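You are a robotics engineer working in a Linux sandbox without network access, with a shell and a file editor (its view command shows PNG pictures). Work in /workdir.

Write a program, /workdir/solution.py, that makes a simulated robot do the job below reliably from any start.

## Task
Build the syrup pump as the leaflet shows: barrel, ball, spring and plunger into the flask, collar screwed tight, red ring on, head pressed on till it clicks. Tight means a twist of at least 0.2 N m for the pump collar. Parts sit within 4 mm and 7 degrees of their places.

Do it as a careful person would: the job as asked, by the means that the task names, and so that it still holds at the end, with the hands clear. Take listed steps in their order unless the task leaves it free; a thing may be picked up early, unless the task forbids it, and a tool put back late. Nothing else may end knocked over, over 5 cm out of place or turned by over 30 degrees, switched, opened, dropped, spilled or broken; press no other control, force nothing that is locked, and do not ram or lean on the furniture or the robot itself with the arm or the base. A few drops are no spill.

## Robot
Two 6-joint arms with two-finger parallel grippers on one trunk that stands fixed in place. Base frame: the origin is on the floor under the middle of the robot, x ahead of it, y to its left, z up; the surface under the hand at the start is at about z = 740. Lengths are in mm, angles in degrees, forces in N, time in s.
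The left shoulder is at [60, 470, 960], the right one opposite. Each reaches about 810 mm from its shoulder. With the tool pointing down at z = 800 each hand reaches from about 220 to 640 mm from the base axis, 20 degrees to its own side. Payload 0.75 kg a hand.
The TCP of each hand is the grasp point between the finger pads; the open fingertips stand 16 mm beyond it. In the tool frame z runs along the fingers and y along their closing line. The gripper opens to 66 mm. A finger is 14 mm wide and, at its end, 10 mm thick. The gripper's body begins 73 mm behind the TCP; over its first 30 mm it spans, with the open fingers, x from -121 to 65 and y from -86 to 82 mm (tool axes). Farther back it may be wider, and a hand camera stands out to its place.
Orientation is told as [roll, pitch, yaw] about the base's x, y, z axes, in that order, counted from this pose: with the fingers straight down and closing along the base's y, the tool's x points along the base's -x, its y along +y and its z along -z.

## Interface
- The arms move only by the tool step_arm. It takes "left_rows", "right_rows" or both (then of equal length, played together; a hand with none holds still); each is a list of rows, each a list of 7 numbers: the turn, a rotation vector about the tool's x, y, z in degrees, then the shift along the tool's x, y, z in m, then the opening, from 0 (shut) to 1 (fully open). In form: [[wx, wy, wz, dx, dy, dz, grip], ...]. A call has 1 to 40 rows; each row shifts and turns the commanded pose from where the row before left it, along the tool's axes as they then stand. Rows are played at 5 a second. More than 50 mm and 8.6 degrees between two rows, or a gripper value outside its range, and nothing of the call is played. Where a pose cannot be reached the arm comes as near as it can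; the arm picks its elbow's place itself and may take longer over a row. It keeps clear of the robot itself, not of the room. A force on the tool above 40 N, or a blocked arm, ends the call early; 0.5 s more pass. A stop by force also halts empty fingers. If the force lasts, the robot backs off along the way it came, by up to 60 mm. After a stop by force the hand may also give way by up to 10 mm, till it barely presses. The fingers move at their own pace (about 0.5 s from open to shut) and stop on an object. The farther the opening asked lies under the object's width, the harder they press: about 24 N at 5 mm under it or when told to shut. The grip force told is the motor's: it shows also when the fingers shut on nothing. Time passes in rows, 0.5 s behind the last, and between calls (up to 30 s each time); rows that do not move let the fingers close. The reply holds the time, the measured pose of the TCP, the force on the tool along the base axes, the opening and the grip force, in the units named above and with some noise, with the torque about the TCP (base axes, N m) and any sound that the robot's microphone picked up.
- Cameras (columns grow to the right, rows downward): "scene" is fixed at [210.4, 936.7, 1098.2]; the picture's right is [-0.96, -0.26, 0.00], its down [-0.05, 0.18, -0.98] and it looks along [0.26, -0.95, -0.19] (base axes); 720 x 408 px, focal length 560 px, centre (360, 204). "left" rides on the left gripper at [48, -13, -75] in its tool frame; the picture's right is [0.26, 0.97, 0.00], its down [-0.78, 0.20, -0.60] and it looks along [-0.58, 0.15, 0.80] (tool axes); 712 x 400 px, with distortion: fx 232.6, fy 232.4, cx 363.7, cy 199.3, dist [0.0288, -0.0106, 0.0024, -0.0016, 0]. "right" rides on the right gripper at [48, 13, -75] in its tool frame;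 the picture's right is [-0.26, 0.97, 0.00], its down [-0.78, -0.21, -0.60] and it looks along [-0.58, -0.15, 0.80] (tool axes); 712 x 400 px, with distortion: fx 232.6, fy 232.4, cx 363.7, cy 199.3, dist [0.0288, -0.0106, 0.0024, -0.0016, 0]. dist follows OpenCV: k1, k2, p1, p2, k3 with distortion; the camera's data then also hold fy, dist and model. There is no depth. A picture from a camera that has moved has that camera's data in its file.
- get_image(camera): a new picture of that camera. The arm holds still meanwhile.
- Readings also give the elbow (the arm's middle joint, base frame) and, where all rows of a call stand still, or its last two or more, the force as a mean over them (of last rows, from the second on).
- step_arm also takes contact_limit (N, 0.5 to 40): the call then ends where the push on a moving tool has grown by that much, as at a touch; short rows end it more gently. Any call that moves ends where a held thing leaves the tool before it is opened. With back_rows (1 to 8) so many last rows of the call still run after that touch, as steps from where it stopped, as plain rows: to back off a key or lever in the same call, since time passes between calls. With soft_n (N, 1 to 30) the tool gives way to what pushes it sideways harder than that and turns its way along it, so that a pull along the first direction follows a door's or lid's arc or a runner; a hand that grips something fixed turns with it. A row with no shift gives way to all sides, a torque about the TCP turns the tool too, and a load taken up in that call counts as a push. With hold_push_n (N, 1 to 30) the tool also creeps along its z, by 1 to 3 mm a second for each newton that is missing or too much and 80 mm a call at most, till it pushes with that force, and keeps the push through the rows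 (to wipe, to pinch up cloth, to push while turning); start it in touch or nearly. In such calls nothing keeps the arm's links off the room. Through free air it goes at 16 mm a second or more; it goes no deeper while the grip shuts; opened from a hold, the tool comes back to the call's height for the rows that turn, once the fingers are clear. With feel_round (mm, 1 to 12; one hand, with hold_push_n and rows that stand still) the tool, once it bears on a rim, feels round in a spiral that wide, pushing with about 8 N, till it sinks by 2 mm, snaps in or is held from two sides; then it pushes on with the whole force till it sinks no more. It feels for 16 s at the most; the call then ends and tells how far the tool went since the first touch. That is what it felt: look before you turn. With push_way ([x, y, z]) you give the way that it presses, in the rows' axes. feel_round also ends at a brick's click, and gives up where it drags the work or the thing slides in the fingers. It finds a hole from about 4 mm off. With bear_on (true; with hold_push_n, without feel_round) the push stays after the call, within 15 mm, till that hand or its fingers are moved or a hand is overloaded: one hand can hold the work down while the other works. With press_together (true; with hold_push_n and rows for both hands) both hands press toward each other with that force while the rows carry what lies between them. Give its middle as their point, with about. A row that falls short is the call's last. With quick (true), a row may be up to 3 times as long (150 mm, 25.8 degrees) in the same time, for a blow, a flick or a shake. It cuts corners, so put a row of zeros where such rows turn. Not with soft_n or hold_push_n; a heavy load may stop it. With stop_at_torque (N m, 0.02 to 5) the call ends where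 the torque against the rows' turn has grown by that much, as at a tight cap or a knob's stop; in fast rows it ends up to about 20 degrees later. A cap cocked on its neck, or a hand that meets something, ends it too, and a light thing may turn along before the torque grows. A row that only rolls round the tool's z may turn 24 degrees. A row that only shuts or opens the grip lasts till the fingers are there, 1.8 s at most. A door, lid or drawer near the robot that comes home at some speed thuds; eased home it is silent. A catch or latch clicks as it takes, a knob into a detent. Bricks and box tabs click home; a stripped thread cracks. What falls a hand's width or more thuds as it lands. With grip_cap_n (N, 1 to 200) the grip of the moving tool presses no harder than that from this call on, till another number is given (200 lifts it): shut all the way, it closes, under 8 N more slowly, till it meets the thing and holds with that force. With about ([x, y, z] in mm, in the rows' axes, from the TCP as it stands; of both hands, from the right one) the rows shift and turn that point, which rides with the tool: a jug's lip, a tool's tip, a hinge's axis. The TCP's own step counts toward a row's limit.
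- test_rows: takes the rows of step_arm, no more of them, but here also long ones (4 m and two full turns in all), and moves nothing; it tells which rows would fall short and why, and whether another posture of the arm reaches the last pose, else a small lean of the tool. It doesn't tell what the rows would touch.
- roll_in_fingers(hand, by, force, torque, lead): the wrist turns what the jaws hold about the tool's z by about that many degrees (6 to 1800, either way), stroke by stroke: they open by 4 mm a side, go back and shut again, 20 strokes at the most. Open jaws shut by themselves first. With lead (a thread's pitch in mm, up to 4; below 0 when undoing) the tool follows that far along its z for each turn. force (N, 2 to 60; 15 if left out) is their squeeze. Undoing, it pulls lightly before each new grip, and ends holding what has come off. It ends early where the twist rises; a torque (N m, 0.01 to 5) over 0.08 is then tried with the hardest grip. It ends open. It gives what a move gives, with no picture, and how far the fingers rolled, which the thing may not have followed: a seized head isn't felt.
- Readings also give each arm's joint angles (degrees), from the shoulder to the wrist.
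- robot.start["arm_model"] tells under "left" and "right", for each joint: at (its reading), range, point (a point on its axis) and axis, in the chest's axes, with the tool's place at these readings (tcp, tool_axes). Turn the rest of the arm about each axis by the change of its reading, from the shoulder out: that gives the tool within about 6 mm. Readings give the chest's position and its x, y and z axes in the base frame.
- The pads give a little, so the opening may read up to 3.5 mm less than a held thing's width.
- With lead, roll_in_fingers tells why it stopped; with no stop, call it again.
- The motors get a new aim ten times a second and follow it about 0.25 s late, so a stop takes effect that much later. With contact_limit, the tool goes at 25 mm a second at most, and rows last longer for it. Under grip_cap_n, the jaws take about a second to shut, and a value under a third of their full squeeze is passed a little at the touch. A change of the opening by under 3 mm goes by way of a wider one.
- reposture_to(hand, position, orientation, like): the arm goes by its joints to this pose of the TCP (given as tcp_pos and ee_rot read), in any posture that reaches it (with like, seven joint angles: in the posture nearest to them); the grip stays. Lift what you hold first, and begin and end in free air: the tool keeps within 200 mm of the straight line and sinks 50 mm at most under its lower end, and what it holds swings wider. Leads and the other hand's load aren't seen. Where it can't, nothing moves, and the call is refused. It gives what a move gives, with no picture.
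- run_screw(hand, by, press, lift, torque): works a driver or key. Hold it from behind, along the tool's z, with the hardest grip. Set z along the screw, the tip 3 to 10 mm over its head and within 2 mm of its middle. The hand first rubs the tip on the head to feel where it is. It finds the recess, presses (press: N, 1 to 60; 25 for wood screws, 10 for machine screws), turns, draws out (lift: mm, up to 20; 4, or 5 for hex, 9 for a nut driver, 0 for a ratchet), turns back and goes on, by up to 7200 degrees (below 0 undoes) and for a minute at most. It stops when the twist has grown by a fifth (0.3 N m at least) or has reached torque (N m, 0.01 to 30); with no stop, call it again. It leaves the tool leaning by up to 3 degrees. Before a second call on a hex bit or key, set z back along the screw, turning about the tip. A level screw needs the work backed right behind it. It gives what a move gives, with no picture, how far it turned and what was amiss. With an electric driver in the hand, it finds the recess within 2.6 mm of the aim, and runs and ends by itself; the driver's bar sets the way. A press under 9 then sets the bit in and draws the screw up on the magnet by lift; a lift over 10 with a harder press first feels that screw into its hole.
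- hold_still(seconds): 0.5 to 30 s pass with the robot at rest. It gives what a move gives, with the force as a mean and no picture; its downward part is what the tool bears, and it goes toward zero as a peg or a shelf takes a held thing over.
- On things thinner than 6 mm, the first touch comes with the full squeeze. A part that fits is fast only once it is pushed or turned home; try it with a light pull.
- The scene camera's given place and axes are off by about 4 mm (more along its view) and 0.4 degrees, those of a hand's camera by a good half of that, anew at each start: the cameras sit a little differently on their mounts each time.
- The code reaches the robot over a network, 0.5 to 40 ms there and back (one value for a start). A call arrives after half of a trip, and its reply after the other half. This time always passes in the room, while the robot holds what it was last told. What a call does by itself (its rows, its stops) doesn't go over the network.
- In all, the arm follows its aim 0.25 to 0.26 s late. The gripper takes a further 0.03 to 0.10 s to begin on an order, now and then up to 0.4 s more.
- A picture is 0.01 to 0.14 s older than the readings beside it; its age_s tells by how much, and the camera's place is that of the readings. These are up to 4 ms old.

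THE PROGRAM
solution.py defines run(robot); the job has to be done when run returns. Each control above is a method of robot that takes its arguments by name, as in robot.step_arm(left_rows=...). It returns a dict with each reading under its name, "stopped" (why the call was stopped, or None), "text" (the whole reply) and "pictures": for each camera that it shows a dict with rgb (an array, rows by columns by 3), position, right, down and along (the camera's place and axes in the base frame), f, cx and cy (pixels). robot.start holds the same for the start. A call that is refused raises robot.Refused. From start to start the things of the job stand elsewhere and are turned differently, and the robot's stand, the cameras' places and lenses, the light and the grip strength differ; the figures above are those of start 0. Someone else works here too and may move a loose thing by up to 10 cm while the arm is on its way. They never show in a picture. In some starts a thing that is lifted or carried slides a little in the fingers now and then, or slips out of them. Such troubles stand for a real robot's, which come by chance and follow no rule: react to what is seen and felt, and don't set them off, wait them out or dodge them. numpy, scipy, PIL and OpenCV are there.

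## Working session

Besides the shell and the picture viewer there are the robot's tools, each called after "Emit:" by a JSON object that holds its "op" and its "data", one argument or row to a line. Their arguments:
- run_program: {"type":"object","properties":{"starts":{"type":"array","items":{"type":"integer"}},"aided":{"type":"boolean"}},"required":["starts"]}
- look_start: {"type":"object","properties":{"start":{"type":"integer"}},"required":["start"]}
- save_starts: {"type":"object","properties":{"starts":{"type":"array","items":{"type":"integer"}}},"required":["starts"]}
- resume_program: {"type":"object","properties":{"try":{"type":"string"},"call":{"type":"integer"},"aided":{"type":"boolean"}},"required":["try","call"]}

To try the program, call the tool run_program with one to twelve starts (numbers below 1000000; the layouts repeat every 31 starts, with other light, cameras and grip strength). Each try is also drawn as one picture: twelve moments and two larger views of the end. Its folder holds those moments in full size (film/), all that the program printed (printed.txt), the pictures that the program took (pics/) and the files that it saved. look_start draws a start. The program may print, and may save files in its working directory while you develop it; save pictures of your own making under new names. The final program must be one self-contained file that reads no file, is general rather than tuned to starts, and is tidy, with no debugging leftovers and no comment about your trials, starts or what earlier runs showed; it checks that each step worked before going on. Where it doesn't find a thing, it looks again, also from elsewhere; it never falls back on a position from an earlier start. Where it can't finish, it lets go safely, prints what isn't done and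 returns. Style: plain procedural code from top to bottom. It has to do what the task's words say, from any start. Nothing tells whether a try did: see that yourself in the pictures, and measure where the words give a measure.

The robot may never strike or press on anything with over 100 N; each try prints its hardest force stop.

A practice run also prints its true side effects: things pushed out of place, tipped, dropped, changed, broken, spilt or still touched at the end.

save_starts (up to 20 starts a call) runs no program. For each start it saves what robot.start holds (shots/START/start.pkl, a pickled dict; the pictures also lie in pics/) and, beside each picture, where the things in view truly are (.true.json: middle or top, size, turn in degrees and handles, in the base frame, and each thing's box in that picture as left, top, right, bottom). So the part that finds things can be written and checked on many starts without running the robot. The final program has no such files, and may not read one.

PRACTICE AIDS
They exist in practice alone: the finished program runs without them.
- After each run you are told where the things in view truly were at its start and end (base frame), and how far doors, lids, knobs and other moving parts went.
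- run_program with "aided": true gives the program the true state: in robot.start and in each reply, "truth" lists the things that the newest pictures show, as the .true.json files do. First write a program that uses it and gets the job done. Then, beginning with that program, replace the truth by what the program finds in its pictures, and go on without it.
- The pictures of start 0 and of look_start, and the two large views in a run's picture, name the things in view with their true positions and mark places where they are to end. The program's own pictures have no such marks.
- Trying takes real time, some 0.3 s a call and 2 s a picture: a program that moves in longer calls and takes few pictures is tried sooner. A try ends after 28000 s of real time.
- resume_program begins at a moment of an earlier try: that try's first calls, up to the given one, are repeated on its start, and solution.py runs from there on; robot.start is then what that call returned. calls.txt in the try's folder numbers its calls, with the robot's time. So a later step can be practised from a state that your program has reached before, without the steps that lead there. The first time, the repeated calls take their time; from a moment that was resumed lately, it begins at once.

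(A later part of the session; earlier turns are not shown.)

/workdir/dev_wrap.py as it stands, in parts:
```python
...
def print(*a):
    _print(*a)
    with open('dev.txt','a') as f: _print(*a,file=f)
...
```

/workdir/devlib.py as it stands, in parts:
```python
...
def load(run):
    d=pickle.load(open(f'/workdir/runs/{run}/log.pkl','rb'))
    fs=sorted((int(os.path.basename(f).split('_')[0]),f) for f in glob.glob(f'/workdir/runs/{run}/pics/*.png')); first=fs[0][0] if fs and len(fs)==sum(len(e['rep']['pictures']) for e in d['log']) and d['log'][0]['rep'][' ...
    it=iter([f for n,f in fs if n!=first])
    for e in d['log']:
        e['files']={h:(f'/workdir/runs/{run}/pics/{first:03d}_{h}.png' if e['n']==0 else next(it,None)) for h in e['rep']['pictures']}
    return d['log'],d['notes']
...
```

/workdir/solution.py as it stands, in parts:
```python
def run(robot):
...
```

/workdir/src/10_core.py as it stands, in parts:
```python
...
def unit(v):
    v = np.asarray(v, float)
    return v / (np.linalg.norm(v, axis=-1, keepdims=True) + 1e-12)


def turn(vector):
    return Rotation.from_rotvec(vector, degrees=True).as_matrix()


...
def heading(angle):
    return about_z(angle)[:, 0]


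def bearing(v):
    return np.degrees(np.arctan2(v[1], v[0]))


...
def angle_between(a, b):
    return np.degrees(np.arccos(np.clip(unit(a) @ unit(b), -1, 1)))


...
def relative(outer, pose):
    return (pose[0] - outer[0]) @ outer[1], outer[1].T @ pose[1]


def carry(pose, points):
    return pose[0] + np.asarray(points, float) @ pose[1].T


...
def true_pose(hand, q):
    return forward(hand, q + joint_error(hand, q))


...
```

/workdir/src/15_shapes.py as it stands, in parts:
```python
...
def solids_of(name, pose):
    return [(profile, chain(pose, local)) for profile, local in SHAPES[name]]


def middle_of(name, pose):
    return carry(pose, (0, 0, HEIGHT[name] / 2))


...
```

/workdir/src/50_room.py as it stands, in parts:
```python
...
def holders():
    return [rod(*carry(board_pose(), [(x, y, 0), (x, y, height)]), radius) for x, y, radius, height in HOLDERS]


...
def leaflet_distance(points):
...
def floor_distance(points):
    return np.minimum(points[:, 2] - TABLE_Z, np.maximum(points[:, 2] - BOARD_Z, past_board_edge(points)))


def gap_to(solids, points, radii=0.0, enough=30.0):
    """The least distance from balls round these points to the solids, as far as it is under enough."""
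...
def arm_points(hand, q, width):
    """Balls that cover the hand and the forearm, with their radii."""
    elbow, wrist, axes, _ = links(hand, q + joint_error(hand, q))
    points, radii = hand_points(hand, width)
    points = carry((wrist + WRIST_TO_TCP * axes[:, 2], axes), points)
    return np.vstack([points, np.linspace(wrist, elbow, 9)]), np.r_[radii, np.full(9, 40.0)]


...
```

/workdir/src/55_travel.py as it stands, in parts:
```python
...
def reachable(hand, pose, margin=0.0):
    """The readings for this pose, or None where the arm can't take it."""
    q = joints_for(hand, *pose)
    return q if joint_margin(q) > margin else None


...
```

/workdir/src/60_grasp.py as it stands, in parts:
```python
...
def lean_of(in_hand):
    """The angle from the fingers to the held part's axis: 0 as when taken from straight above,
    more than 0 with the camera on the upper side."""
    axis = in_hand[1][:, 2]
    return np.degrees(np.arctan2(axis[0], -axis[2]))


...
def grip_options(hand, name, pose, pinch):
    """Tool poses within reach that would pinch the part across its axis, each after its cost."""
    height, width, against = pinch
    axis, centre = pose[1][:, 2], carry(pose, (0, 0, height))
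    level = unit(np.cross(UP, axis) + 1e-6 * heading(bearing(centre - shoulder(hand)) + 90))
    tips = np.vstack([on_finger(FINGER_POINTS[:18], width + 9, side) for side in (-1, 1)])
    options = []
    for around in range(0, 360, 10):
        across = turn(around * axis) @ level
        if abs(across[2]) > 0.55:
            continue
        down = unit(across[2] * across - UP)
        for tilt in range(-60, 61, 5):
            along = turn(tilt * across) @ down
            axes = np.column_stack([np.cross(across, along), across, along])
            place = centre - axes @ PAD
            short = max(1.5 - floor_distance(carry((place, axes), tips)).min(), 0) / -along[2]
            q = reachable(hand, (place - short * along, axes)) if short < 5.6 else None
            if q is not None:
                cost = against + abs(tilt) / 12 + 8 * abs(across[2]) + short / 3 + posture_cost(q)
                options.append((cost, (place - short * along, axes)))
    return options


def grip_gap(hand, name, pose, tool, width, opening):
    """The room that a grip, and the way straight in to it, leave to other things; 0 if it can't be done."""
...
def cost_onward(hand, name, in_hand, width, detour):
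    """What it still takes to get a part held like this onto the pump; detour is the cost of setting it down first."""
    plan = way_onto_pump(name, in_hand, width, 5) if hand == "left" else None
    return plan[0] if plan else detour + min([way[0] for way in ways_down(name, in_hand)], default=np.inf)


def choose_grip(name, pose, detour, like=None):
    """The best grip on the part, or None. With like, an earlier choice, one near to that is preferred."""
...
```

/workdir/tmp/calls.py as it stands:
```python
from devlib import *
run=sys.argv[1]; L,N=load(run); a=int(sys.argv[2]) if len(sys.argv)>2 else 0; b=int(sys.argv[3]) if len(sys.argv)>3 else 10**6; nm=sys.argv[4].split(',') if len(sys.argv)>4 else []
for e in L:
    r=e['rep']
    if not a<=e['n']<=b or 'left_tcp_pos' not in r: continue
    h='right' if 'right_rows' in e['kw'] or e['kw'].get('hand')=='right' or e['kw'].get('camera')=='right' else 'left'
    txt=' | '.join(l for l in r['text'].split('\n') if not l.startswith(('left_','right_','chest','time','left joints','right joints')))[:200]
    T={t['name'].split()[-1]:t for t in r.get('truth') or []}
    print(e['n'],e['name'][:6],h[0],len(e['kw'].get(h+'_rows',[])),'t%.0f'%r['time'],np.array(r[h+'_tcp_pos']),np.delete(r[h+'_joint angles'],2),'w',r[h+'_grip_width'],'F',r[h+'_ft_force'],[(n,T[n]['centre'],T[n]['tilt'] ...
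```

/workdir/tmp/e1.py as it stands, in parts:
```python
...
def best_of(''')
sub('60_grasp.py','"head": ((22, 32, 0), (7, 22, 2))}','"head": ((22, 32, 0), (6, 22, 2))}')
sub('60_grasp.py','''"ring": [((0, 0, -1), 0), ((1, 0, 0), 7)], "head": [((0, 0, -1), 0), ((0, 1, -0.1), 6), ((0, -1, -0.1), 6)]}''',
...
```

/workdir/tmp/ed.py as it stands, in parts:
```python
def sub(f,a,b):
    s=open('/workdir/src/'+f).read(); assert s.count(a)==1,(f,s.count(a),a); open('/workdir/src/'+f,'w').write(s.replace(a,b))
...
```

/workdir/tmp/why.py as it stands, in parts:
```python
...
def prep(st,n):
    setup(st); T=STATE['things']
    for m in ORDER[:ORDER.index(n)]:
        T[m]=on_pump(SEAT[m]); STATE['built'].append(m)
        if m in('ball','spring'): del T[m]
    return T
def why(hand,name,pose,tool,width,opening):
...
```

```bash
cd /workdir; cat > tmp/offs.py <<'E'
from devlib import *
# true offset of the held part from the flask's axis just before it meets the pump
out={}
for f in sorted(glob.glob('/workdir/runs/02[789]*/log.pkl')):
    d=pickle.load(open(f,'rb')); L=d['log']; run=f.split('/')[-2]
    for n,tag,s in d['snaps']:
        if not tag.startswith('put '): continue
        name=tag[4:]; best=None
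        for e in L[n:n+25]:
            T={t['name'].split()[-1]:t for t in e['rep'].get('truth') or []}
            if name not in T or 'flask' not in T or 'left_ee_rot' not in e['rep'] or e['rep']['left_grip_width']>s['left']['pinch'][1]+2: continue
            c=np.array(T[name]['centre'],float)-T['flask']['centre']+[0,0,75]
            if name=='head': c-=19.5*heading(T[name]['yaw']-90)
            low=c[2]-HEIGHT[name]/2
            if ENTRY[name]+.5<low<ENTRY[name]+9 and np.hypot(*c[:2])<12:
                ax=Rotation.from_euler('xyz',e['rep']['left_ee_rot'],degrees=True).as_matrix()@TOOL_DOWN
                u=unit(np.cross(ax[:,1],UP)); ray=ax@[-.47,.14,.88]; u=u*np.sign(u@ray+1e-9)
                best=(c@u,c@np.cross(UP,u),angle_between(ax[:,2],-UP),run[:3]+run[9:])
            elif best and low<ENTRY[name]: break
        if best: out.setdefault(name,[]).append(best)
for n,r in out.items():
    a=np.array([x[:3] for x in r]); print(n,len(a),'u %.1f+-%.1f v %.1f+-%.1f'%(a[:,0].mean(),a[:,0].std(),a[:,1].mean(),a[:,1].std()))
    print('   ',' '.join('%s:%.1f,%.1f(%.0f)'%(x[3],*x[:3]) for x in r if np.hypot(x[0],x[1])>1.9 or n=='spring' and x[2]>30))
E
./py tmp/offs.py
```

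```text
barrel 26 u 0.6+-3.0 v -0.2+-0.9
    0281:-1.4,-1.4(87) 0284:10.8,0.0(66) 0284:10.8,-0.5(48) 0284:-0.4,2.2(32) 02980:-2.2,-0.6(103)
ball 21 u -2.0+-1.0 v -0.1+-0.6
    0281:-2.1,-0.6(1) 0284:-2.8,-0.4(5) 0285:-2.8,-0.0(3) 0286:-2.8,0.3(13) 0287:-3.1,-0.5(1) 0288:-2.2,-0.2(1) 02962:-1.8,-0.9(10) 02974:-3.6,0.1(4) 02979:-2.7,0.7(3) 02980:-3.1,-0.6(4) 02987:-2.9,-0.8(3) 02991:-3.5,0.9(2)
spring 23 u -1.8+-1.8 v 0.3+-0.8
    02811:-3.6,0.4(14) 02813:-2.1,0.7(21) 0283:-1.7,-1.0(25) 0284:-1.8,0.9(94) 0286:2.2,0.5(6) 0287:-2.9,1.3(91) 02972:-1.3,0.7(91) 02974:-2.2,-0.2(23) 02976:-0.9,-0.5(84) 02979:-2.5,1.3(90) 02987:-2.2,0.5(18) 02989:-4.1,-0.1(93) 02989:-5.1,-0.4(93) 02989:-5.9,2.5(93) 02991:-2.8,0.2(25)
plunger 24 u -0.8+-1.1 v 0.1+-0.9
    02811:-0.5,-2.2(2) 0282:-2.2,-0.1(30) 0286:1.6,1.3(6) 0287:-1.8,-0.9(30) 02974:-2.2,-0.2(27) 02979:-2.7,0.7(28) 02980:-3.0,0.0(39) 02987:-3.0,1.1(38)
ring 19 u -0.8+-0.8 v -0.2+-0.9
    0283:-1.2,-1.9(20) 0287:-1.3,-1.8(1) 02980:-1.7,-1.0(4) 02986:-2.2,0.0(25) 02991:-2.2,-0.6(3)
head 22 u -0.8+-1.0 v 0.2+-0.9
    0281:-1.9,0.5(2) 02811:-2.2,1.1(4) 02811:-3.0,0.5(4) 0283:-0.4,-2.6(35) 0284:-1.8,-1.0(33) 0285:1.1,1.7(3) 02976:-1.6,1.2(2)
```

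```bash
cd /workdir; grep -n "add ball" -A42 runs/029_start74/dev.txt | cut -c1-200; grep -h "bore \[" runs/029*/dev.txt runs/028*/dev.txt | awk '{$1="";$2="";print}' | tr '\n' ' '
```

```text
15:[89 158s] == add ball
16-[94 170s] sight ball moved [-0.67  0.54 -2.82] ax [ 0. -0.  1.] like 0.48
17-[94 170s] grip left cost 6.3 gap 17.0 pinch (6, 12) tilt 30
18-[103 180s] settle left [-0.76  1.39 -4.27]
19-something is in the way of the left hand
20-[103 180s] regain
21-[110 189s] sight ball moved [ 0.04  0.13 -2.83] ax [ 0. -0.  1.] like 0.49
22-[110 189s] grip left cost 6.3 gap 17.1 pinch (6, 12) tilt 30
23-[119 199s] settle left [-0.8   0.32 -4.47]
24-something is in the way of the left hand
25-[119 199s] regain
26-[125 208s] sight ball moved [ 0.18 -0.32 -3.11] ax [-0. -0.  1.] like 0.47
27-[125 208s] grip left cost 6.4 gap 17.0 pinch (6, 12) tilt 30
28-[133 218s] settle left [-1.82  0.76 -4.59]
29-something is in the way of the left hand
30-[133 218s] regain
31-[140 227s] sight ball moved [-0.17 -0.01 -2.52] ax [-0. -0.  1.] like 0.48
32-[140 227s] grip left cost 6.3 gap 17.0 pinch (6, 12) tilt 30
33-[148 236s] settle left [-0.93  1.42 -4.21]
34-something is in the way of the left hand
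35-[148 236s] regain
36-[154 244s] sight ball moved [ 0.04  0.15 -2.07] ax [ 0. -0.  1.] like 0.48
37-[154 244s] grip left cost 6.3 gap 17.0 pinch (6, 12) tilt 30
38-[162 254s] settle left [-1.75  0.69 -3.97]
39-[165 257s] load ball like 0.27 d [-0.17  0.18 -0.  ] lean 30.3>30.3 y -0.0 w 10.2 <err [ 2.9 -3.3 -5. ] tilt 1/26>
40-[165 257s] took ball [('left', 10.2, 28.9)]
41-[165 257s] put on ball lean 0 angle 330 end 151
42-[170 270s] load ball like 0.54 d [0.08 0.33 0.19] lean 0.0>-0.0 y 0.0 w 10.2 <err [ 4.5 -3.  -4.6] tilt 1/40>
43-[170 270s] pump True d [-2.18  1.75 -0.74] like 0.53 
44-[177 277s] load ball like 0.28 d [-0.19  0.38  0.29] lean -0.0>0.0 y 0.0 w 10.2 <err [ 5.  -3.4 -4.6] tilt 0/39>
45-[177 277s] let go ball held at [ 0.69  0.8  66.23] F [-5.2, 3.3, -0.3]
46-[182 284s] bore [0.86 0.13]
47-[182 284s] in bore ball True <true d[0. 0.] low 86.0 tilt 56 relyaw -58>
48-the ball is in place
49-[182 284s] == add spring
50-[188 296s] sight spring moved [ 1.84 -2.95 -1.14] ax [ 0. -0.  1.] like 0.40
51-[188 296s] grip left cost 4.3 gap 17.5 pinch (22, 15.2) tilt 25
52-[195 309s] load spring like 0.45 d [0.03 0.11 0.01] lean -25.0>-25.0 y -0.0 w 14.4 <err [ 3.6 -4.1 -2.3] tilt 1/1>
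53-[195 309s] took spring [('left', 14.4, 29.0)]
54-[195 309s] put on spring lean -25 angle 330 end 143
55-[200 318s] load spring like 0.48 d [0.06 0.01 0.02] lean -25.0>-25.0 y -0.0 w 14.3 <err [ 2.6 -3.9 -1.9] tilt 0/1>
56-[200 318s] pump True d [-0.28 -0.05 -0.48] like 0.48 
57-[209 327s] load spring like 0.36 d [0.16 0.05 0.07] lean -25.0>-25.0 y -0.0 w 14.3 <err [ 2.7 -2.4 -2.3] tilt 0/0>
  bore [0.87 0.15]   bore [0.59 0.17]   bore [0.78 0.17]   bore [0.88 0.14]   bore [0.89 0.21]   bore [0.86 0.13]   bore [0.76 0.2 ]   bore [0.91 0.13]   bore [0.87 0.21]   bore [0.94 0.14]   bore [0.93 0.22]   bore [0.94 0.16]   bore [0.88 0.25]   bore [0.94 0.16]   bore [0.92 0.2 ]   bore [0.87 0.15]   bore [0.83 0.2 ]   bore [1. 0.17]   bore [0. 0.28]   bore [0. 0.31]   bore [0.54 0.13]   bore [0.45 0.19] grep: runs/028*/dev.txt: No such file or directory
```

```bash
cd /workdir; head -20 runs/029_start85/dev.txt | cut -c1-400; cat tmp/why.py; cat tmp/plan.py
```

```text
[50 64s] found {'flask': [384.0, 138.0, 815.0], 'ring': [511.0, 154.0, 747.0], 'ball': [307.0, -201.0, 754.0], 'collar': [543.0, 38.0, 758.0], 'head': [558.0, -181.0, 763.0], 'barrel': [629.0, -52.0, 755.0], 'plunger': [524.0, -90.0, 785.0], 'spring': [509.0, -55.0, 763.0]}
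[50 64s] == add barrel
[55 102s] sight barrel moved [ 3.84 -5.98 -3.82] ax [ 0.48 -0.88  0.05] like 0.44
[55 102s] grip None
there is no way to get at the barrel
[55 102s] regain
[61 127s] sight barrel moved [-4.3   6.86  2.32] ax [ 0.48 -0.88  0.07] like 0.47
there is no way to get at the barrel
[61 127s] regain
[67 146s] sight barrel moved [0.01 0.19 2.74] ax [ 0.47 -0.88  0.08] like 0.46
there is no way to get at the barrel
[67 146s] regain
[72 159s] sight barrel moved [ 1.9   0.03 -1.8 ] ax [ 0.47 -0.88  0.08] like 0.43
there is no way to get at the barrel
[72 159s] regain
[77 171s] sight barrel moved [-0.06  0.15 -1.52] ax [ 0.48 -0.88  0.07] like 0.44
there is no way to get at the barrel
[77 171s] regain
[82 186s] sight barrel moved [-2.24 -0.31  2.96] ax [ 0.47 -0.88  0.07] like 0.46
there is no way to get at the barrel
import sys; sys.path.insert(0,'/workdir/tmp')
from plan import *
from collections import Counter
def prep(st,n):
    setup(st); T=STATE['things']
    for m in ORDER[:ORDER.index(n)]:
        T[m]=on_pump(SEAT[m]); STATE['built'].append(m)
        if m in('ball','spring'): del T[m]
    return T
def why(hand,name,pose,tool,width,opening):
    others,own=standing_solids(but=(name,)),solids_of(name,pose); g=[]
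    for lift,apart in((0,opening),(0,width),(12,opening),(24,opening),(40,opening)):
        q=reachable(hand,moved(tool,lift*UP),-1)
        if q is None: return 'reach',0
        a,b=arm_gaps(hand,q,apart,others); points,radii=arm_points(hand,q,apart); c=(floor_distance(points)-radii)[2*len(FINGER_POINTS):].min(); d=gap_to(own,points,radii,4)
        if b<1: return 'table',b
        if a<-2: return 'things',a
        if c<3: return 'body',c
        if d<min((apart-width)/2-1,3): return f'own{lift}{"o" if apart>width else "c"}',d
        g.append(a)
    return 'ok',min(g)
if __name__=='__main__':
  for st,n in eval(sys.argv[1]):
    T=prep(st,n); print('L',st%31,n)
    for h in HANDS:
        for p in PINCHES[n]:
            O=grip_options(h,n,T[n],p); R=[why(h,n,T[n],t,p[1],p[1]+9) for c,t in O]
            on=[cost_onward(h,n,relative(t,T[n]),p[1],6) for (c,t),r in zip(O,R) if r[0]=='ok'][:400:3]
            print(' ',h,p,len(O),{k:(v,round(float(max(r[1] for r in R if r[0]==k)),1)) for k,v in Counter(r[0] for r in R).items()},'onward',min(on,default=None))
from devlib import *
import time
def setup(st):
    reset(); d=pickle.load(open(f'/workdir/tmp/ds/{st}.pkl','rb'))
    for h in HANDS: STATE[h].update({k:d[h][k] for k in('offsets','flex','mount')}); STATE[h].update(q=PARK.copy(),width=66.)
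    STATE['board']=d['board']; R,things,L=pickle.load(open(f'/workdir/tmp/ds/found{st}.pkl','rb')); STATE['leaflet']=L
    STATE['things']={n:(on_floor(n,p) if n!='flask' else p) for n,p in things.items()}
if __name__=='__main__':
  for st in eval(sys.argv[1]):
    setup(st); s=f'L{st%31:02d} '; t0=time.time(); T=STATE['things']
    for n in ORDER:
        t=time.time(); detour=6; s+=f'| {n[:3]} '
        for k in range(4):
            g=choose_grip(n,T[n],detour)
            if g is None:
                try: h,tool,sh=choose_shove(n,detour); s+=f'SHOVE{h[0]}{sh[:2].round()}t{angle_between(tool[1][:,2],-UP):.0f} '; T[n]=moved(T[n],sh); continue
                except Trouble: s+='NONE '; break
            h=g['hand']; ih=relative(g['tool'],T[n]); plan=h=='left' and way_onto_pump(n,ih,g['pinch'][1],2)
            s+=f"{h[0]}c{g['cost']:.0f}g{g['gap']:.0f}{'!' if g['gap']<1.5 else ''} "
            if plan: s+=f'l{lean_of(plan[1]):.0f} '; break
            del T[n]; STATE[h].update(holds=n,in_hand=ih,pinch=g['pinch'])
            try: T[n]=choose_place(h)[0]
            except Trouble as e: s+='NOPLACE '; STATE[h]['holds']=None; break
            STATE[h]['holds']=None; detour+=6; s+='' if abs(T[n][1][2,2]-1)<.05 or n=='barrel' else f'{T[n][1][2].round(1)}'
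        T[n]=on_pump(SEAT[n]+8*(n=='collar')); STATE['built'].append(n)
        if n in('ball','spring'): del T[n]
        if n=='collar':
            try: s+=f"S{plan_stroke('collar',-330)[1]} "
            except Trouble: s+='NOSTROKE '
        if time.time()-t>6: s+=f'({time.time()-t:.0f}s)'
    print(s,f'{time.time()-t0:.0f}s',flush=True)
```

```bash
cd /workdir; ./py tmp/calls.py 029_start74 154 166 ball | cut -c1-230; ./py tmp/calls.py 029_start89 68 80 barrel | cut -c1-230
```

```text
155 step_a l 2 t247 [424.7 -25.9 803.4] [ 50.3  47.8  69.3  17.   38.4 141.9] w 28.0 F [3.2, -4.5, -2.0] [('ball', [450.0, -66.0, 754.0], 0)] 
156 step_a l 4 t248 [443.9 -58.4 791.5] [ 51.1  57.4  52.6  13.7  45.1 147. ] w 28.0 F [-5.9, 7.1, 1.4] [('ball', [450.0, -66.0, 754.0], 0)] 
157 step_a l 6 t250 [444.3 -59.5 767.3] [ 51.1  60.   52.5  14.6  42.3 145.7] w 28.0 F [-6.1, 6.4, 1.6] [('ball', [450.0, -66.0, 754.0], 0)] 
158 step_a l 6 t252 [445.2 -60.4 760.6] [ 51.1  60.8  52.2  14.8  41.6 145.5] w 28.2 F [-7.3, 7.8, 4.9] [('ball', [450.0, -66.0, 754.0], 0)] 
159 step_a l 1 t252 [445.2 -60.5 760.6] [ 51.1  60.9  52.   14.8  41.7 145.5] w 28.1 F [-6.7, 7.8, 2.4] [('ball', [450.0, -66.0, 754.0], 0)] 
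160 step_a l 1 t253 [445.1 -60.5 760.6] [ 51.1  60.9  52.   14.8  41.8 145.3] w 27.9 F [-4.3, 5.6, 3.3] [('ball', [450.0, -66.0, 754.0], 0)] 
161 step_a l 1 t254 [445.1 -60.6 760.6] [ 51.   60.9  52.   14.9  41.8 145.2] w 28.0 F [-1.2, 2.0, 3.6] [('ball', [450.0, -66.0, 754.0], 0)] 
162 step_a l 1 t254 [445.7 -60.4 761. ] [ 51.   60.9  51.8  14.7  41.9 145.2] w 28.0 F [1.7, -1.1, -0.2] [('ball', [450.0, -66.0, 754.0], 0)] 
163 step_a l 2 t256 [445.4 -60.4 761. ] [ 51.   60.9  51.8  14.8  42.  145.2] w 10.2 F [-1.0, 1.3, 0.2] [('ball', [451.0, -65.0, 757.0], 26)] 
164 step_a l 6 t257 [445.5 -58.9 781.3] [ 51.   58.8  51.9  13.8  44.4 146.4] w 10.2 F [4.4, -5.1, -4.4] [('ball', [451.0, -64.0, 777.0], 26)] 
166 repost l 0 t259 [444.7 -58.6 781.5] [ 51.   58.7  52.   13.9  44.6 146.4] w 10.2 F [-0.5, 0.5, 0.1] [('ball', [450.0, -64.0, 777.0], 26)] 
69 step_a l 2 t131 [494.9  99.9 817. ] [ 41.6  48.7  60.3  -3.6  64.4 107.9] w 39.0 F [-6.5, 6.5, 0.9] [('barrel', [538.0, 106.0, 752.0], 86)] 
70 step_a l 4 t132 [525.9  84.7 788.4] [ 40.5  61.7  40.5  -2.9  72.4 105.9] w 39.0 F [-8.7, 6.8, 1.9] [('barrel', [538.0, 106.0, 752.0], 86)] 
71 step_a l 6 t134 [524.1  86.1 760.5] [ 40.6  63.8  41.5  -3.3  69.6 106.2] w 39.0 F [-3.8, 3.7, 1.5] [('barrel', [538.0, 106.0, 752.0], 86)] 
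72 step_a l 1 t135 [525.8  84.5 760. ] [ 40.6  64.   41.4  -3.3  69.  106.2] w 39.0 F [-6.2, 5.8, 1.2] [('barrel', [538.0, 106.0, 752.0], 86)] 
73 step_a l 4 t136 [526.2  84.  757.7] [ 40.6  64.5  40.9  -3.3  69.  106.2] w 39.6 F [-1.4, 2.3, 7.7] [('barrel', [538.0, 106.0, 752.0], 86)] 
74 step_a l 1 t137 [526.2  84.  757.6] [ 40.6  64.5  40.9  -3.3  69.  106.2] w 39.5 F [-1.6, 1.5, 8.1] [('barrel', [538.0, 106.0, 752.0], 86)] 
75 step_a l 1 t138 [526.2  84.  757.7] [ 40.6  64.5  40.9  -3.3  69.  106.2] w 39.5 F [-2.7, 1.6, 9.3] [('barrel', [538.0, 106.0, 752.0], 86)] 
76 step_a l 1 t138 [526.4  83.8 757.7] [ 40.6  64.5  40.7  -3.3  69.1 106.2] w 39.5 F [-10.9, 10.4, 11.1] [('barrel', [538.0, 106.0, 752.0], 86)] 
77 step_a l 1 t139 [525.9  84.  757.5] [ 40.6  64.6  40.7  -3.2  69.2 106.2] w 39.1 F [1.0, -0.4, 0.2] [('barrel', [538.0, 106.0, 752.0], 86)] 
78 step_a l 2 t140 [525.8  83.8 757.7] [ 40.6  64.5  40.7  -3.1  69.3 106.2] w 22.5 F [0.3, -0.8, -0.6] [('barrel', [538.0, 107.0, 752.0], 86)] 
79 step_a l 6 t142 [527.   82.3 781. ] [ 40.6  62.6  40.   -3.   71.6 105.8] w 22.5 F [3.5, -3.4, -2.8] [('barrel', [539.0, 105.0, 775.0], 86)] 
```

```bash
cd /workdir; cat > tmp/l23.py <<'E'
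import sys; sys.path.insert(0,'/workdir/tmp')
from why import *
def d(g): return g and f"{g['hand']} cost {g['cost']:.1f} gap {g['gap']:.1f} pinch {g['pinch']} tilt {angle_between(g['tool'][1][:,2],-UP):.0f}"
def tryall(n):
    T=STATE['things']; print({k:middle_of(k,p).round().tolist() for k,p in T.items()}, STATE['leaflet'][0], bearing(STATE['leaflet'][1][:,0]), STATE['board'])
    print('as is',d(choose_grip(n,T[n],6)))
    for o in list(T):
        if o in (n,'flask') or o in STATE['built']: continue
        p=T.pop(o); print(' without',o,d(choose_grip(n,T[n],6))); T[o]=p
    L=STATE['leaflet']; STATE['leaflet']=None; print(' without leaflet',d(choose_grip(n,T[n],6))); STATE['leaflet']=L
for st,n in ((54,'barrel'),(55,'barrel'),(31,'head')):
    prep(st,n); tryall(n)
dd=pickle.load(open('/workdir/runs/029_start85/log.pkl','rb'))
s=[s for s in dd['snaps'] if s[1]=='take barrel'][2]; STATE.clear(); STATE.update(s[2]); tryall('barrel')
E
./py tmp/l23.py
```

```text
{'flask': [384.0, 138.0, 815.0], 'ring': [510.0, 154.0, 747.0], 'ball': [306.0, -202.0, 754.0], 'collar': [542.0, 37.0, 758.0], 'head': [557.0, -182.0, 763.0], 'barrel': [628.0, -52.0, 755.0], 'plunger': [523.0, -90.0, 785.0], 'spring': [508.0, -55.0, 763.0]} [610.26 186.5  740.  ] 1.0 [ 419.52 -101.39    2.74]
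as is left cost 32.3 gap 3.0 pinch (9, 8) tilt 41
 without ring left cost 32.3 gap 3.0 pinch (9, 8) tilt 41
 without ball left cost 32.3 gap 3.0 pinch (9, 8) tilt 41
 without collar left cost 29.8 gap 4.4 pinch (9, 8) tilt 41
 without head left cost 32.3 gap 3.0 pinch (9, 8) tilt 41
 without plunger left cost 32.3 gap 3.0 pinch (9, 8) tilt 41
 without spring left cost 32.3 gap 3.0 pinch (9, 8) tilt 41
 without leaflet left cost 27.6 gap 4.2 pinch (9, 8) tilt 45
{'flask': [354.0, 305.0, 815.0], 'ring': [432.0, 188.0, 747.0], 'ball': [315.0, -138.0, 754.0], 'collar': [518.0, -133.0, 758.0], 'head': [376.0, -36.0, 763.0], 'barrel': [572.0, -38.0, 754.0], 'plunger': [486.0, -23.0, 785.0], 'spring': [530.0, 48.0, 763.0]} [506.26 331.5  740.  ] 1.0 [382.46 -29.68   0.57]
as is right cost 16.8 gap 18.0 pinch (108, 23.5) tilt 30
 without ring right cost 16.8 gap 18.0 pinch (108, 23.5) tilt 30
 without ball right cost 16.8 gap 18.0 pinch (108, 23.5) tilt 30
 without collar right cost 16.8 gap 30.0 pinch (108, 23.5) tilt 30
 without head right cost 16.8 gap 18.0 pinch (108, 23.5) tilt 30
 without plunger right cost 16.8 gap 18.0 pinch (108, 23.5) tilt 30
 without spring right cost 16.8 gap 18.0 pinch (108, 23.5) tilt 30
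 without leaflet right cost 16.8 gap 18.0 pinch (108, 23.5) tilt 30
{'flask': [580.0, 218.0, 815.0], 'ring': [580.0, 218.0, 903.0], 'collar': [580.0, 218.0, 886.0], 'head': [598.0, -106.0, 763.0], 'barrel': [580.0, 218.0, 824.0], 'plunger': [580.0, 218.0, 906.0]} [666.53 221.96 740.  ] 2.0 [471.92 -17.84   2.05]
as is None
 without leaflet None
{'flask': [384.0, 138.0, 815.0], 'ring': [511.0, 154.0, 747.0], 'ball': [307.0, -201.0, 754.0], 'collar': [540.0, 40.0, 758.0], 'head': [558.0, -181.0, 763.0], 'barrel': [629.0, -51.0, 752.0], 'plunger': [524.0, -90.0, 785.0], 'spring': [509.0, -55.0, 763.0]} [609.26 186.5  740.  ] 1.0 [ 420.58 -100.8     2.76]
as is None
 without ring None
 without ball None
 without collar None
 without head None
 without plunger None
 without spring None
 without leaflet None
```

View /workdir/runs/029_start85/film.png

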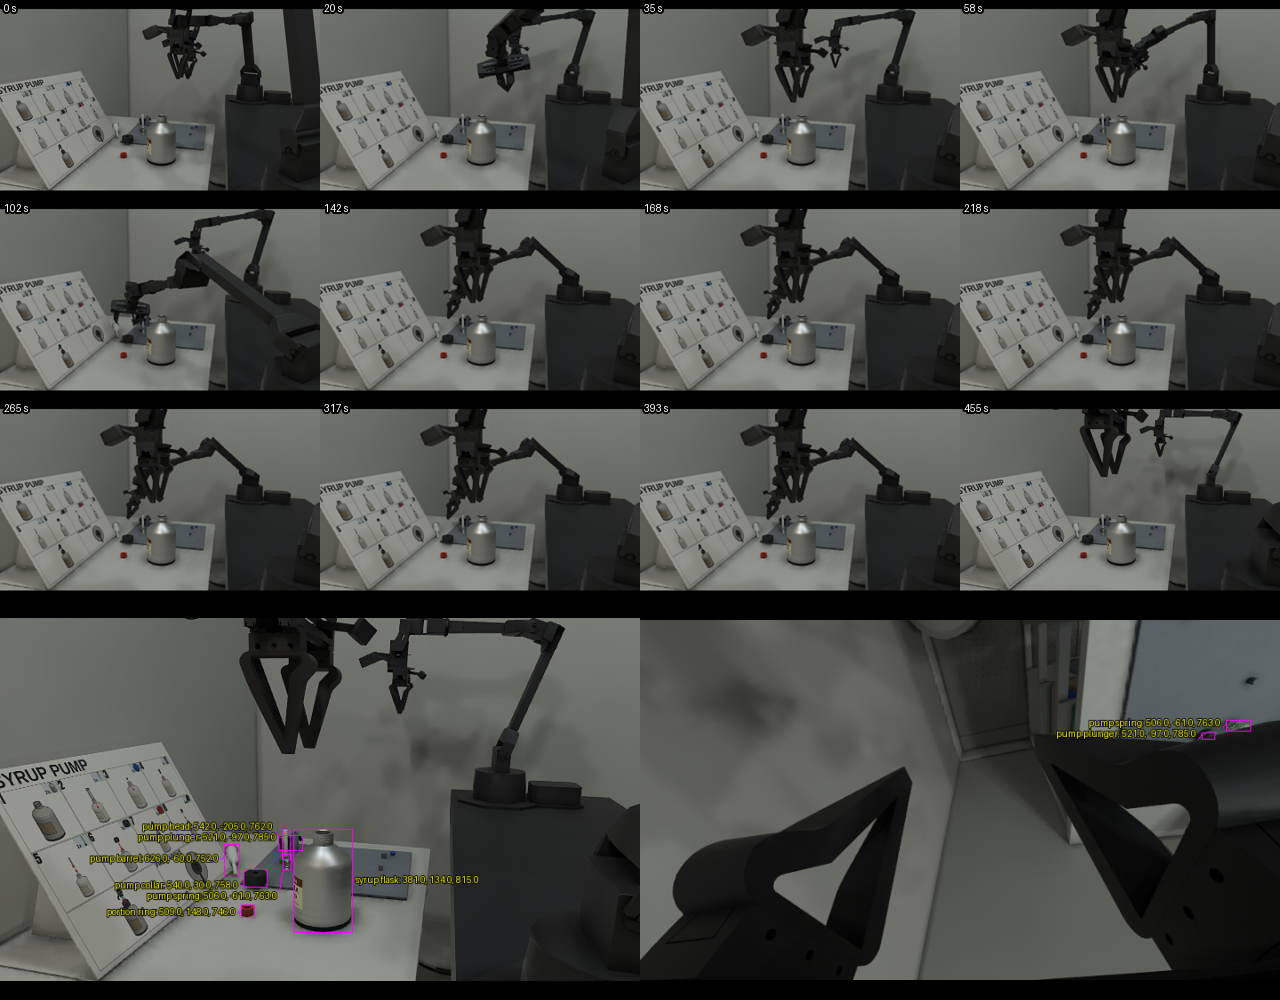

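```bash
cd /workdir; cat > tmp/l23.py <<'E'
import sys; sys.path.insert(0,'/workdir/tmp')
from why import *
dd=pickle.load(open('/workdir/runs/029_start85/log.pkl','rb'))
s=[s for s in dd['snaps'] if s[1]=='take barrel'][2]; STATE.clear(); STATE.update(s[2]); T=STATE['things']; n='barrel'; print(T[n])
for h in HANDS:
    for p in PINCHES[n]:
        O=grip_options(h,n,T[n],p); R=[why(h,n,T[n],t,p[1],p[1]+9) for c,t in O]
        print(' ',h,p,len(O),{k:(v,round(float(max(r[1] for r in R if r[0]==k)),1)) for k,v in Counter(r[0] for r in R).items()})
        for (c,t),r in zip(O,R):
            q=reachable(h,t); ih=relative(t,T[n])
            print('      %.1f tilt %.0f lean %.0f yz %.2f'%(c,angle_between(t[1][:,2],-UP),lean_of(ih),t[1][2,1]),q.round(),r,'gg %.1f'%grip_gap(h,n,T[n],t,p[1],p[1]+9),'onward %.1f'%cost_onward(h,n,ih,p[1],6))
E
./py tmp/l23.py | head -90
```

```text
(array([595.76,   9.45, 747.2 ]), array([[ 0.06,  0.88,  0.48],
       [-0.05,  0.48, -0.88],
       [-1.  ,  0.03,  0.07]]))
  left (108, 23.5, 0) 0 {}
  left (122, 23.5, 0.5) 0 {}
  left (88, 23.5, 1) 0 {}
  left (48, 8, 3) 0 {}
  left (25, 8, 5) 4 {'table': (4, -8.4)}
      15.1 tilt 46 lean 131 yz -0.17 [ 39.  69.  44.  25.  23. 135.] ('table', np.float64(-8.364350642208933)) gg 0.0 onward inf
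      15.4 tilt 51 lean 136 yz -0.17 [ 38.  68.  50.  44.  17. 115.] ('table', np.float64(-21.91552778388757)) gg 0.0 onward inf
      16.0 tilt 56 lean 141 yz -0.17 [37. 67. 53. 74. 14. 86.] ('table', np.float64(-35.33461816816873)) gg 0.0 onward inf
      16.3 tilt 60 lean 146 yz -0.17 [ 36.  68.  56. 103.  16.  57.] ('table', np.float64(-48.519932998496756)) gg 0.0 onward inf
  left (9, 8, 8) 7 {'table': (6, 0.8), 'things': (1, -3.2)}
      17.3 tilt 55 lean -141 yz 0.00 [ 34.  66.  55.  75.  23. -89.] ('table', np.float64(0.6338980660119091)) gg 0.0 onward 9.7
      16.7 tilt 50 lean -136 yz 0.00 [ 35.  67.  50.  55.  25. -70.] ('table', np.float64(0.8416331171881666)) gg 0.0 onward 9.3
      16.2 tilt 45 lean -131 yz 0.00 [ 36.  68.  44.  39.  31. -54.] ('things', np.float64(-3.2241433800312365)) gg 0.0 onward 9.0
      16.2 tilt 45 lean 131 yz -0.00 [ 35.  68.  46.  41.  30. 124.] ('table', np.float64(-5.391977048048602)) gg 0.0 onward inf
      16.4 tilt 50 lean 136 yz -0.00 [ 35.  67.  51.  57.  25. 108.] ('table', np.float64(-19.151512193959206)) gg 0.0 onward inf
      16.7 tilt 55 lean 141 yz -0.00 [34. 67. 55. 77. 23. 89.] ('table', np.float64(-32.7768428437455)) gg 0.0 onward inf
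      17.1 tilt 60 lean 146 yz -0.00 [34. 67. 58. 97. 24. 69.] ('table', np.float64(-46.16435502933541)) gg 0.0 onward inf
  right (108, 23.5, 0) 0 {}
  right (122, 23.5, 0.5) 0 {}
  right (88, 23.5, 1) 0 {}
  right (48, 8, 3) 0 {}
  right (25, 8, 5) 0 {}
  right (9, 8, 8) 0 {}
```

```bash
cd /workdir; cat > tmp/l23.py <<'E'
import sys; sys.path.insert(0,'/workdir/tmp')
from why import *
dd=pickle.load(open('/workdir/runs/029_start85/log.pkl','rb'))
s=[s for s in dd['snaps'] if s[1]=='take barrel'][2]; STATE.clear(); STATE.update(s[2]); T=STATE['things']; n='barrel'; h='left'
print([(j['range']) for j in dd['log'][0]['rep']['arm_model']['left']['joints']] if 'joints' in dd['log'][0]['rep']['arm_model']['left'] else dd['log'][0]['rep']['arm_model']['left'])
for c,t in grip_options(h,n,T[n],(9,8,8))[:3]:
    for apart in (17,8):
        q=reachable(h,t); P,R=arm_points(h,q,apart); f=floor_distance(P)-R; k=f.argmin(); nf=2*len(FINGER_POINTS)
        print(angle_between(t[1][:,2],-UP).round(),apart,'floor',f.min().round(1),k,P[k],'body',f[nf:].min().round(1),P[nf+f[nf:].argmin()],{o:round(gap_to(solids_of(o,T[o]),P,R),1) for o in T if gap_to(solids_of(o,T[o]),P,R)<25},'holders',gap_to(holders(),P,R),'leaflet',(leaflet_distance(P)-R).min().round(1),'pose err',true_pose(h,q)[0]-t[0])
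E
./py tmp/l23.py | head -90
```

```text
{'at': [51.35, 14.05, 0.0, 77.18, 0.02, 90.04, 51.14], 'range': [[-175.0, 175.0], [-104.0, 70.0], [0.0, 0.0], [2.0, 178.0], [-175.0, 175.0], [-105.0, 126.0], [-175.0, 175.0]], 'point': [[60.0, 470.0, -48.0], [60.0, 470.0, 0.0], [60.0, 470.0, 0.0], [141.6, 368.0, 276.6], [266.5, 211.8, 272.3], [328.9, 133.8, 270.1], [327.4, 135.5, 165.4]], 'axis': [[0.0, 0.0, -1.0], [0.781, 0.6246, 0.0], [0.0, 0.0, 0.0], [0.781, 0.6246, 0.0], [-0.6244, 0.7808, 0.0215], [0.7809, 0.6246, -0.0004], [0.0141, -0.0171, 0.9998]], 'slides': [False, False, False, False, False, False, False], 'tcp': [326.2, 137.2, 70.4], 'tool_axes': [[-0.9999, 0.0027, 0.0134], [0.0029, 0.9999, 0.017], [-0.0133, 0.0171, -0.9998]]}
55.0 17 floor 0.6 23 [576.24   6.25 747.64] body 5.9 [529.18  83.9  748.88] {'collar': np.float64(-1.3), 'barrel': np.float64(4.7)} holders 30.0 leaflet 0.8 pose err [ 0.    0.01 -0.  ]
55.0 8 floor 1.5 5 [592.31  -0.96 741.5 ] body 5.9 [529.18  83.9  748.88] {'collar': np.float64(0.2), 'barrel': np.float64(0.4)} holders 30.0 leaflet 0.8 pose err [ 0.    0.01 -0.  ]
50.0 17 floor 0.8 23 [576.35   6.05 748.84] body 15.0 [529.51  83.3  757.98] {'collar': np.float64(-0.7), 'barrel': np.float64(4.6)} holders 30.0 leaflet 2.7 pose err [ 0.  0. -0.]
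50.0 8 floor 1.5 5 [592.14  -0.65 741.5 ] body 15.0 [529.51  83.3  757.98] {'collar': np.float64(-1.3), 'barrel': np.float64(0.2)} holders 30.0 leaflet 3.0 pose err [ 0.  0. -0.]
45.0 17 floor 1.5 5 [588.01  -2.48 741.5 ] body 24.0 [530.21  82.01 766.95] {'collar': np.float64(0.7), 'barrel': np.float64(4.5)} holders 30.0 leaflet 2.8 pose err [ 0.  0. -0.]
45.0 8 floor 1.5 5 [591.97  -0.33 741.5 ] body 24.0 [530.21  82.01 766.95] {'collar': np.float64(0.7), 'barrel': np.float64(0.1)} holders 30.0 leaflet 4.8 pose err [ 0.  0. -0.]
```

```bash
cd /workdir/tmp; cat ed.py; cat > e.py <<'E'
from ed import *
sub('60_grasp','''    for around in range(0, 360, 10):
        across = turn(around * axis) @ level
        if abs(across[2]) > 0.55:''','''    for around in range(0, 360, 10 if abs(axis[2]) > 0.5 else 4):
        across = turn(around * axis) @ level
        if abs(across[2]) > 0.65:''')
sub('60_grasp','''if short < 5.6 else None''','''if short < 4.6 + width / 9 else None''')
E
python3 e.py; cd ..; cat > tmp/l23.py <<'E'
import sys; sys.path.insert(0,'/workdir/tmp')
from why import *
dd=pickle.load(open('/workdir/runs/029_start85/log.pkl','rb'))
for k in (2,3,4,5):
  s=[s for s in dd['snaps'] if s[1]=='take barrel'][k]; STATE.clear(); STATE.update(s[2]); T=STATE['things']; n='barrel'; print(T[n][0],T[n][1][:,2])
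  for h in ['right']:
    for p in PINCHES[n]:
        O=grip_options(h,n,T[n],p); R=[why(h,n,T[n],t,p[1],p[1]+9) for c,t in O]
        for (c,t),r in zip(O,R):
            q=reachable(h,t); ih=relative(t,T[n])
            print('      %s %.1f tilt %.0f lean %.0f yz %.2f'%(p,c,angle_between(t[1][:,2],-UP),lean_of(ih),t[1][2,1]),q.round(),r,'gg %.1f'%grip_gap(h,n,T[n],t,p[1],p[1]+9),'onward %.1f'%cost_onward(h,n,ih,p[1],6),carry(ih,(0,0,p[0])))
E
./py tmp/l23.py | head -70
```

```text
def sub(f,a,b):
    s=open('/workdir/src/'+f).read(); assert s.count(a)==1,(f,s.count(a),a); open('/workdir/src/'+f,'w').write(s.replace(a,b))
def cut(f,start,end,new):
    s=open('/workdir/src/'+f).read(); assert s.count(start)==1,(f,start); i=s.index(start); j=s.index(end,i+1) if end else len(s); open('/workdir/src/'+f,'w').write(s[:i]+new+s[j:])
[595.76   9.45 747.2 ] [ 0.48 -0.88  0.07]
[596.19   9.8  746.29] [ 0.47 -0.88  0.08]
[597.73   9.63 746.24] [ 0.47 -0.88  0.08]
[597.43   9.7  746.79] [ 0.48 -0.88  0.07]Traceback (most recent call last):
  File "/workdir/tmp/e.py", line 2, in <module>
    sub('60_grasp','''    for around in range(0, 360, 10):
    ~~~^^^^^^^^^^^^^^^^^^^^^^^^^^^^^^^^^^^^^^^^^^^^^^^^^^^
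            across = turn(around * axis) @ level
            ^^^^^^^^^^^^^^^^^^^^^^^^^^^^^^^^^^^^
            if abs(across[2]) > 0.55:''','''    for around in range(0, 360, 10 if abs(axis[2]) > 0.5 else 4):
            ^^^^^^^^^^^^^^^^^^^^^^^^^^^^^^^^^^^^^^^^^^^^^^^^^^^^^^^^^^^^^^^^^^^^^^^^^^^^^^^^^^^^^^^^^^^^^^^^^
            across = turn(around * axis) @ level
            ^^^^^^^^^^^^^^^^^^^^^^^^^^^^^^^^^^^^
            if abs(across[2]) > 0.65:''')
            ^^^^^^^^^^^^^^^^^^^^^^^^^^^^^
  File "/workdir/tmp/ed.py", line 2, in sub
    s=open('/workdir/src/'+f).read(); assert s.count(a)==1,(f,s.count(a),a); open('/workdir/src/'+f,'w').write(s.replace(a,b))
      ~~~~^^^^^^^^^^^^^^^^^^^
FileNotFoundError: [Errno 2] No such file or directory: '/workdir/src/60_grasp'
```

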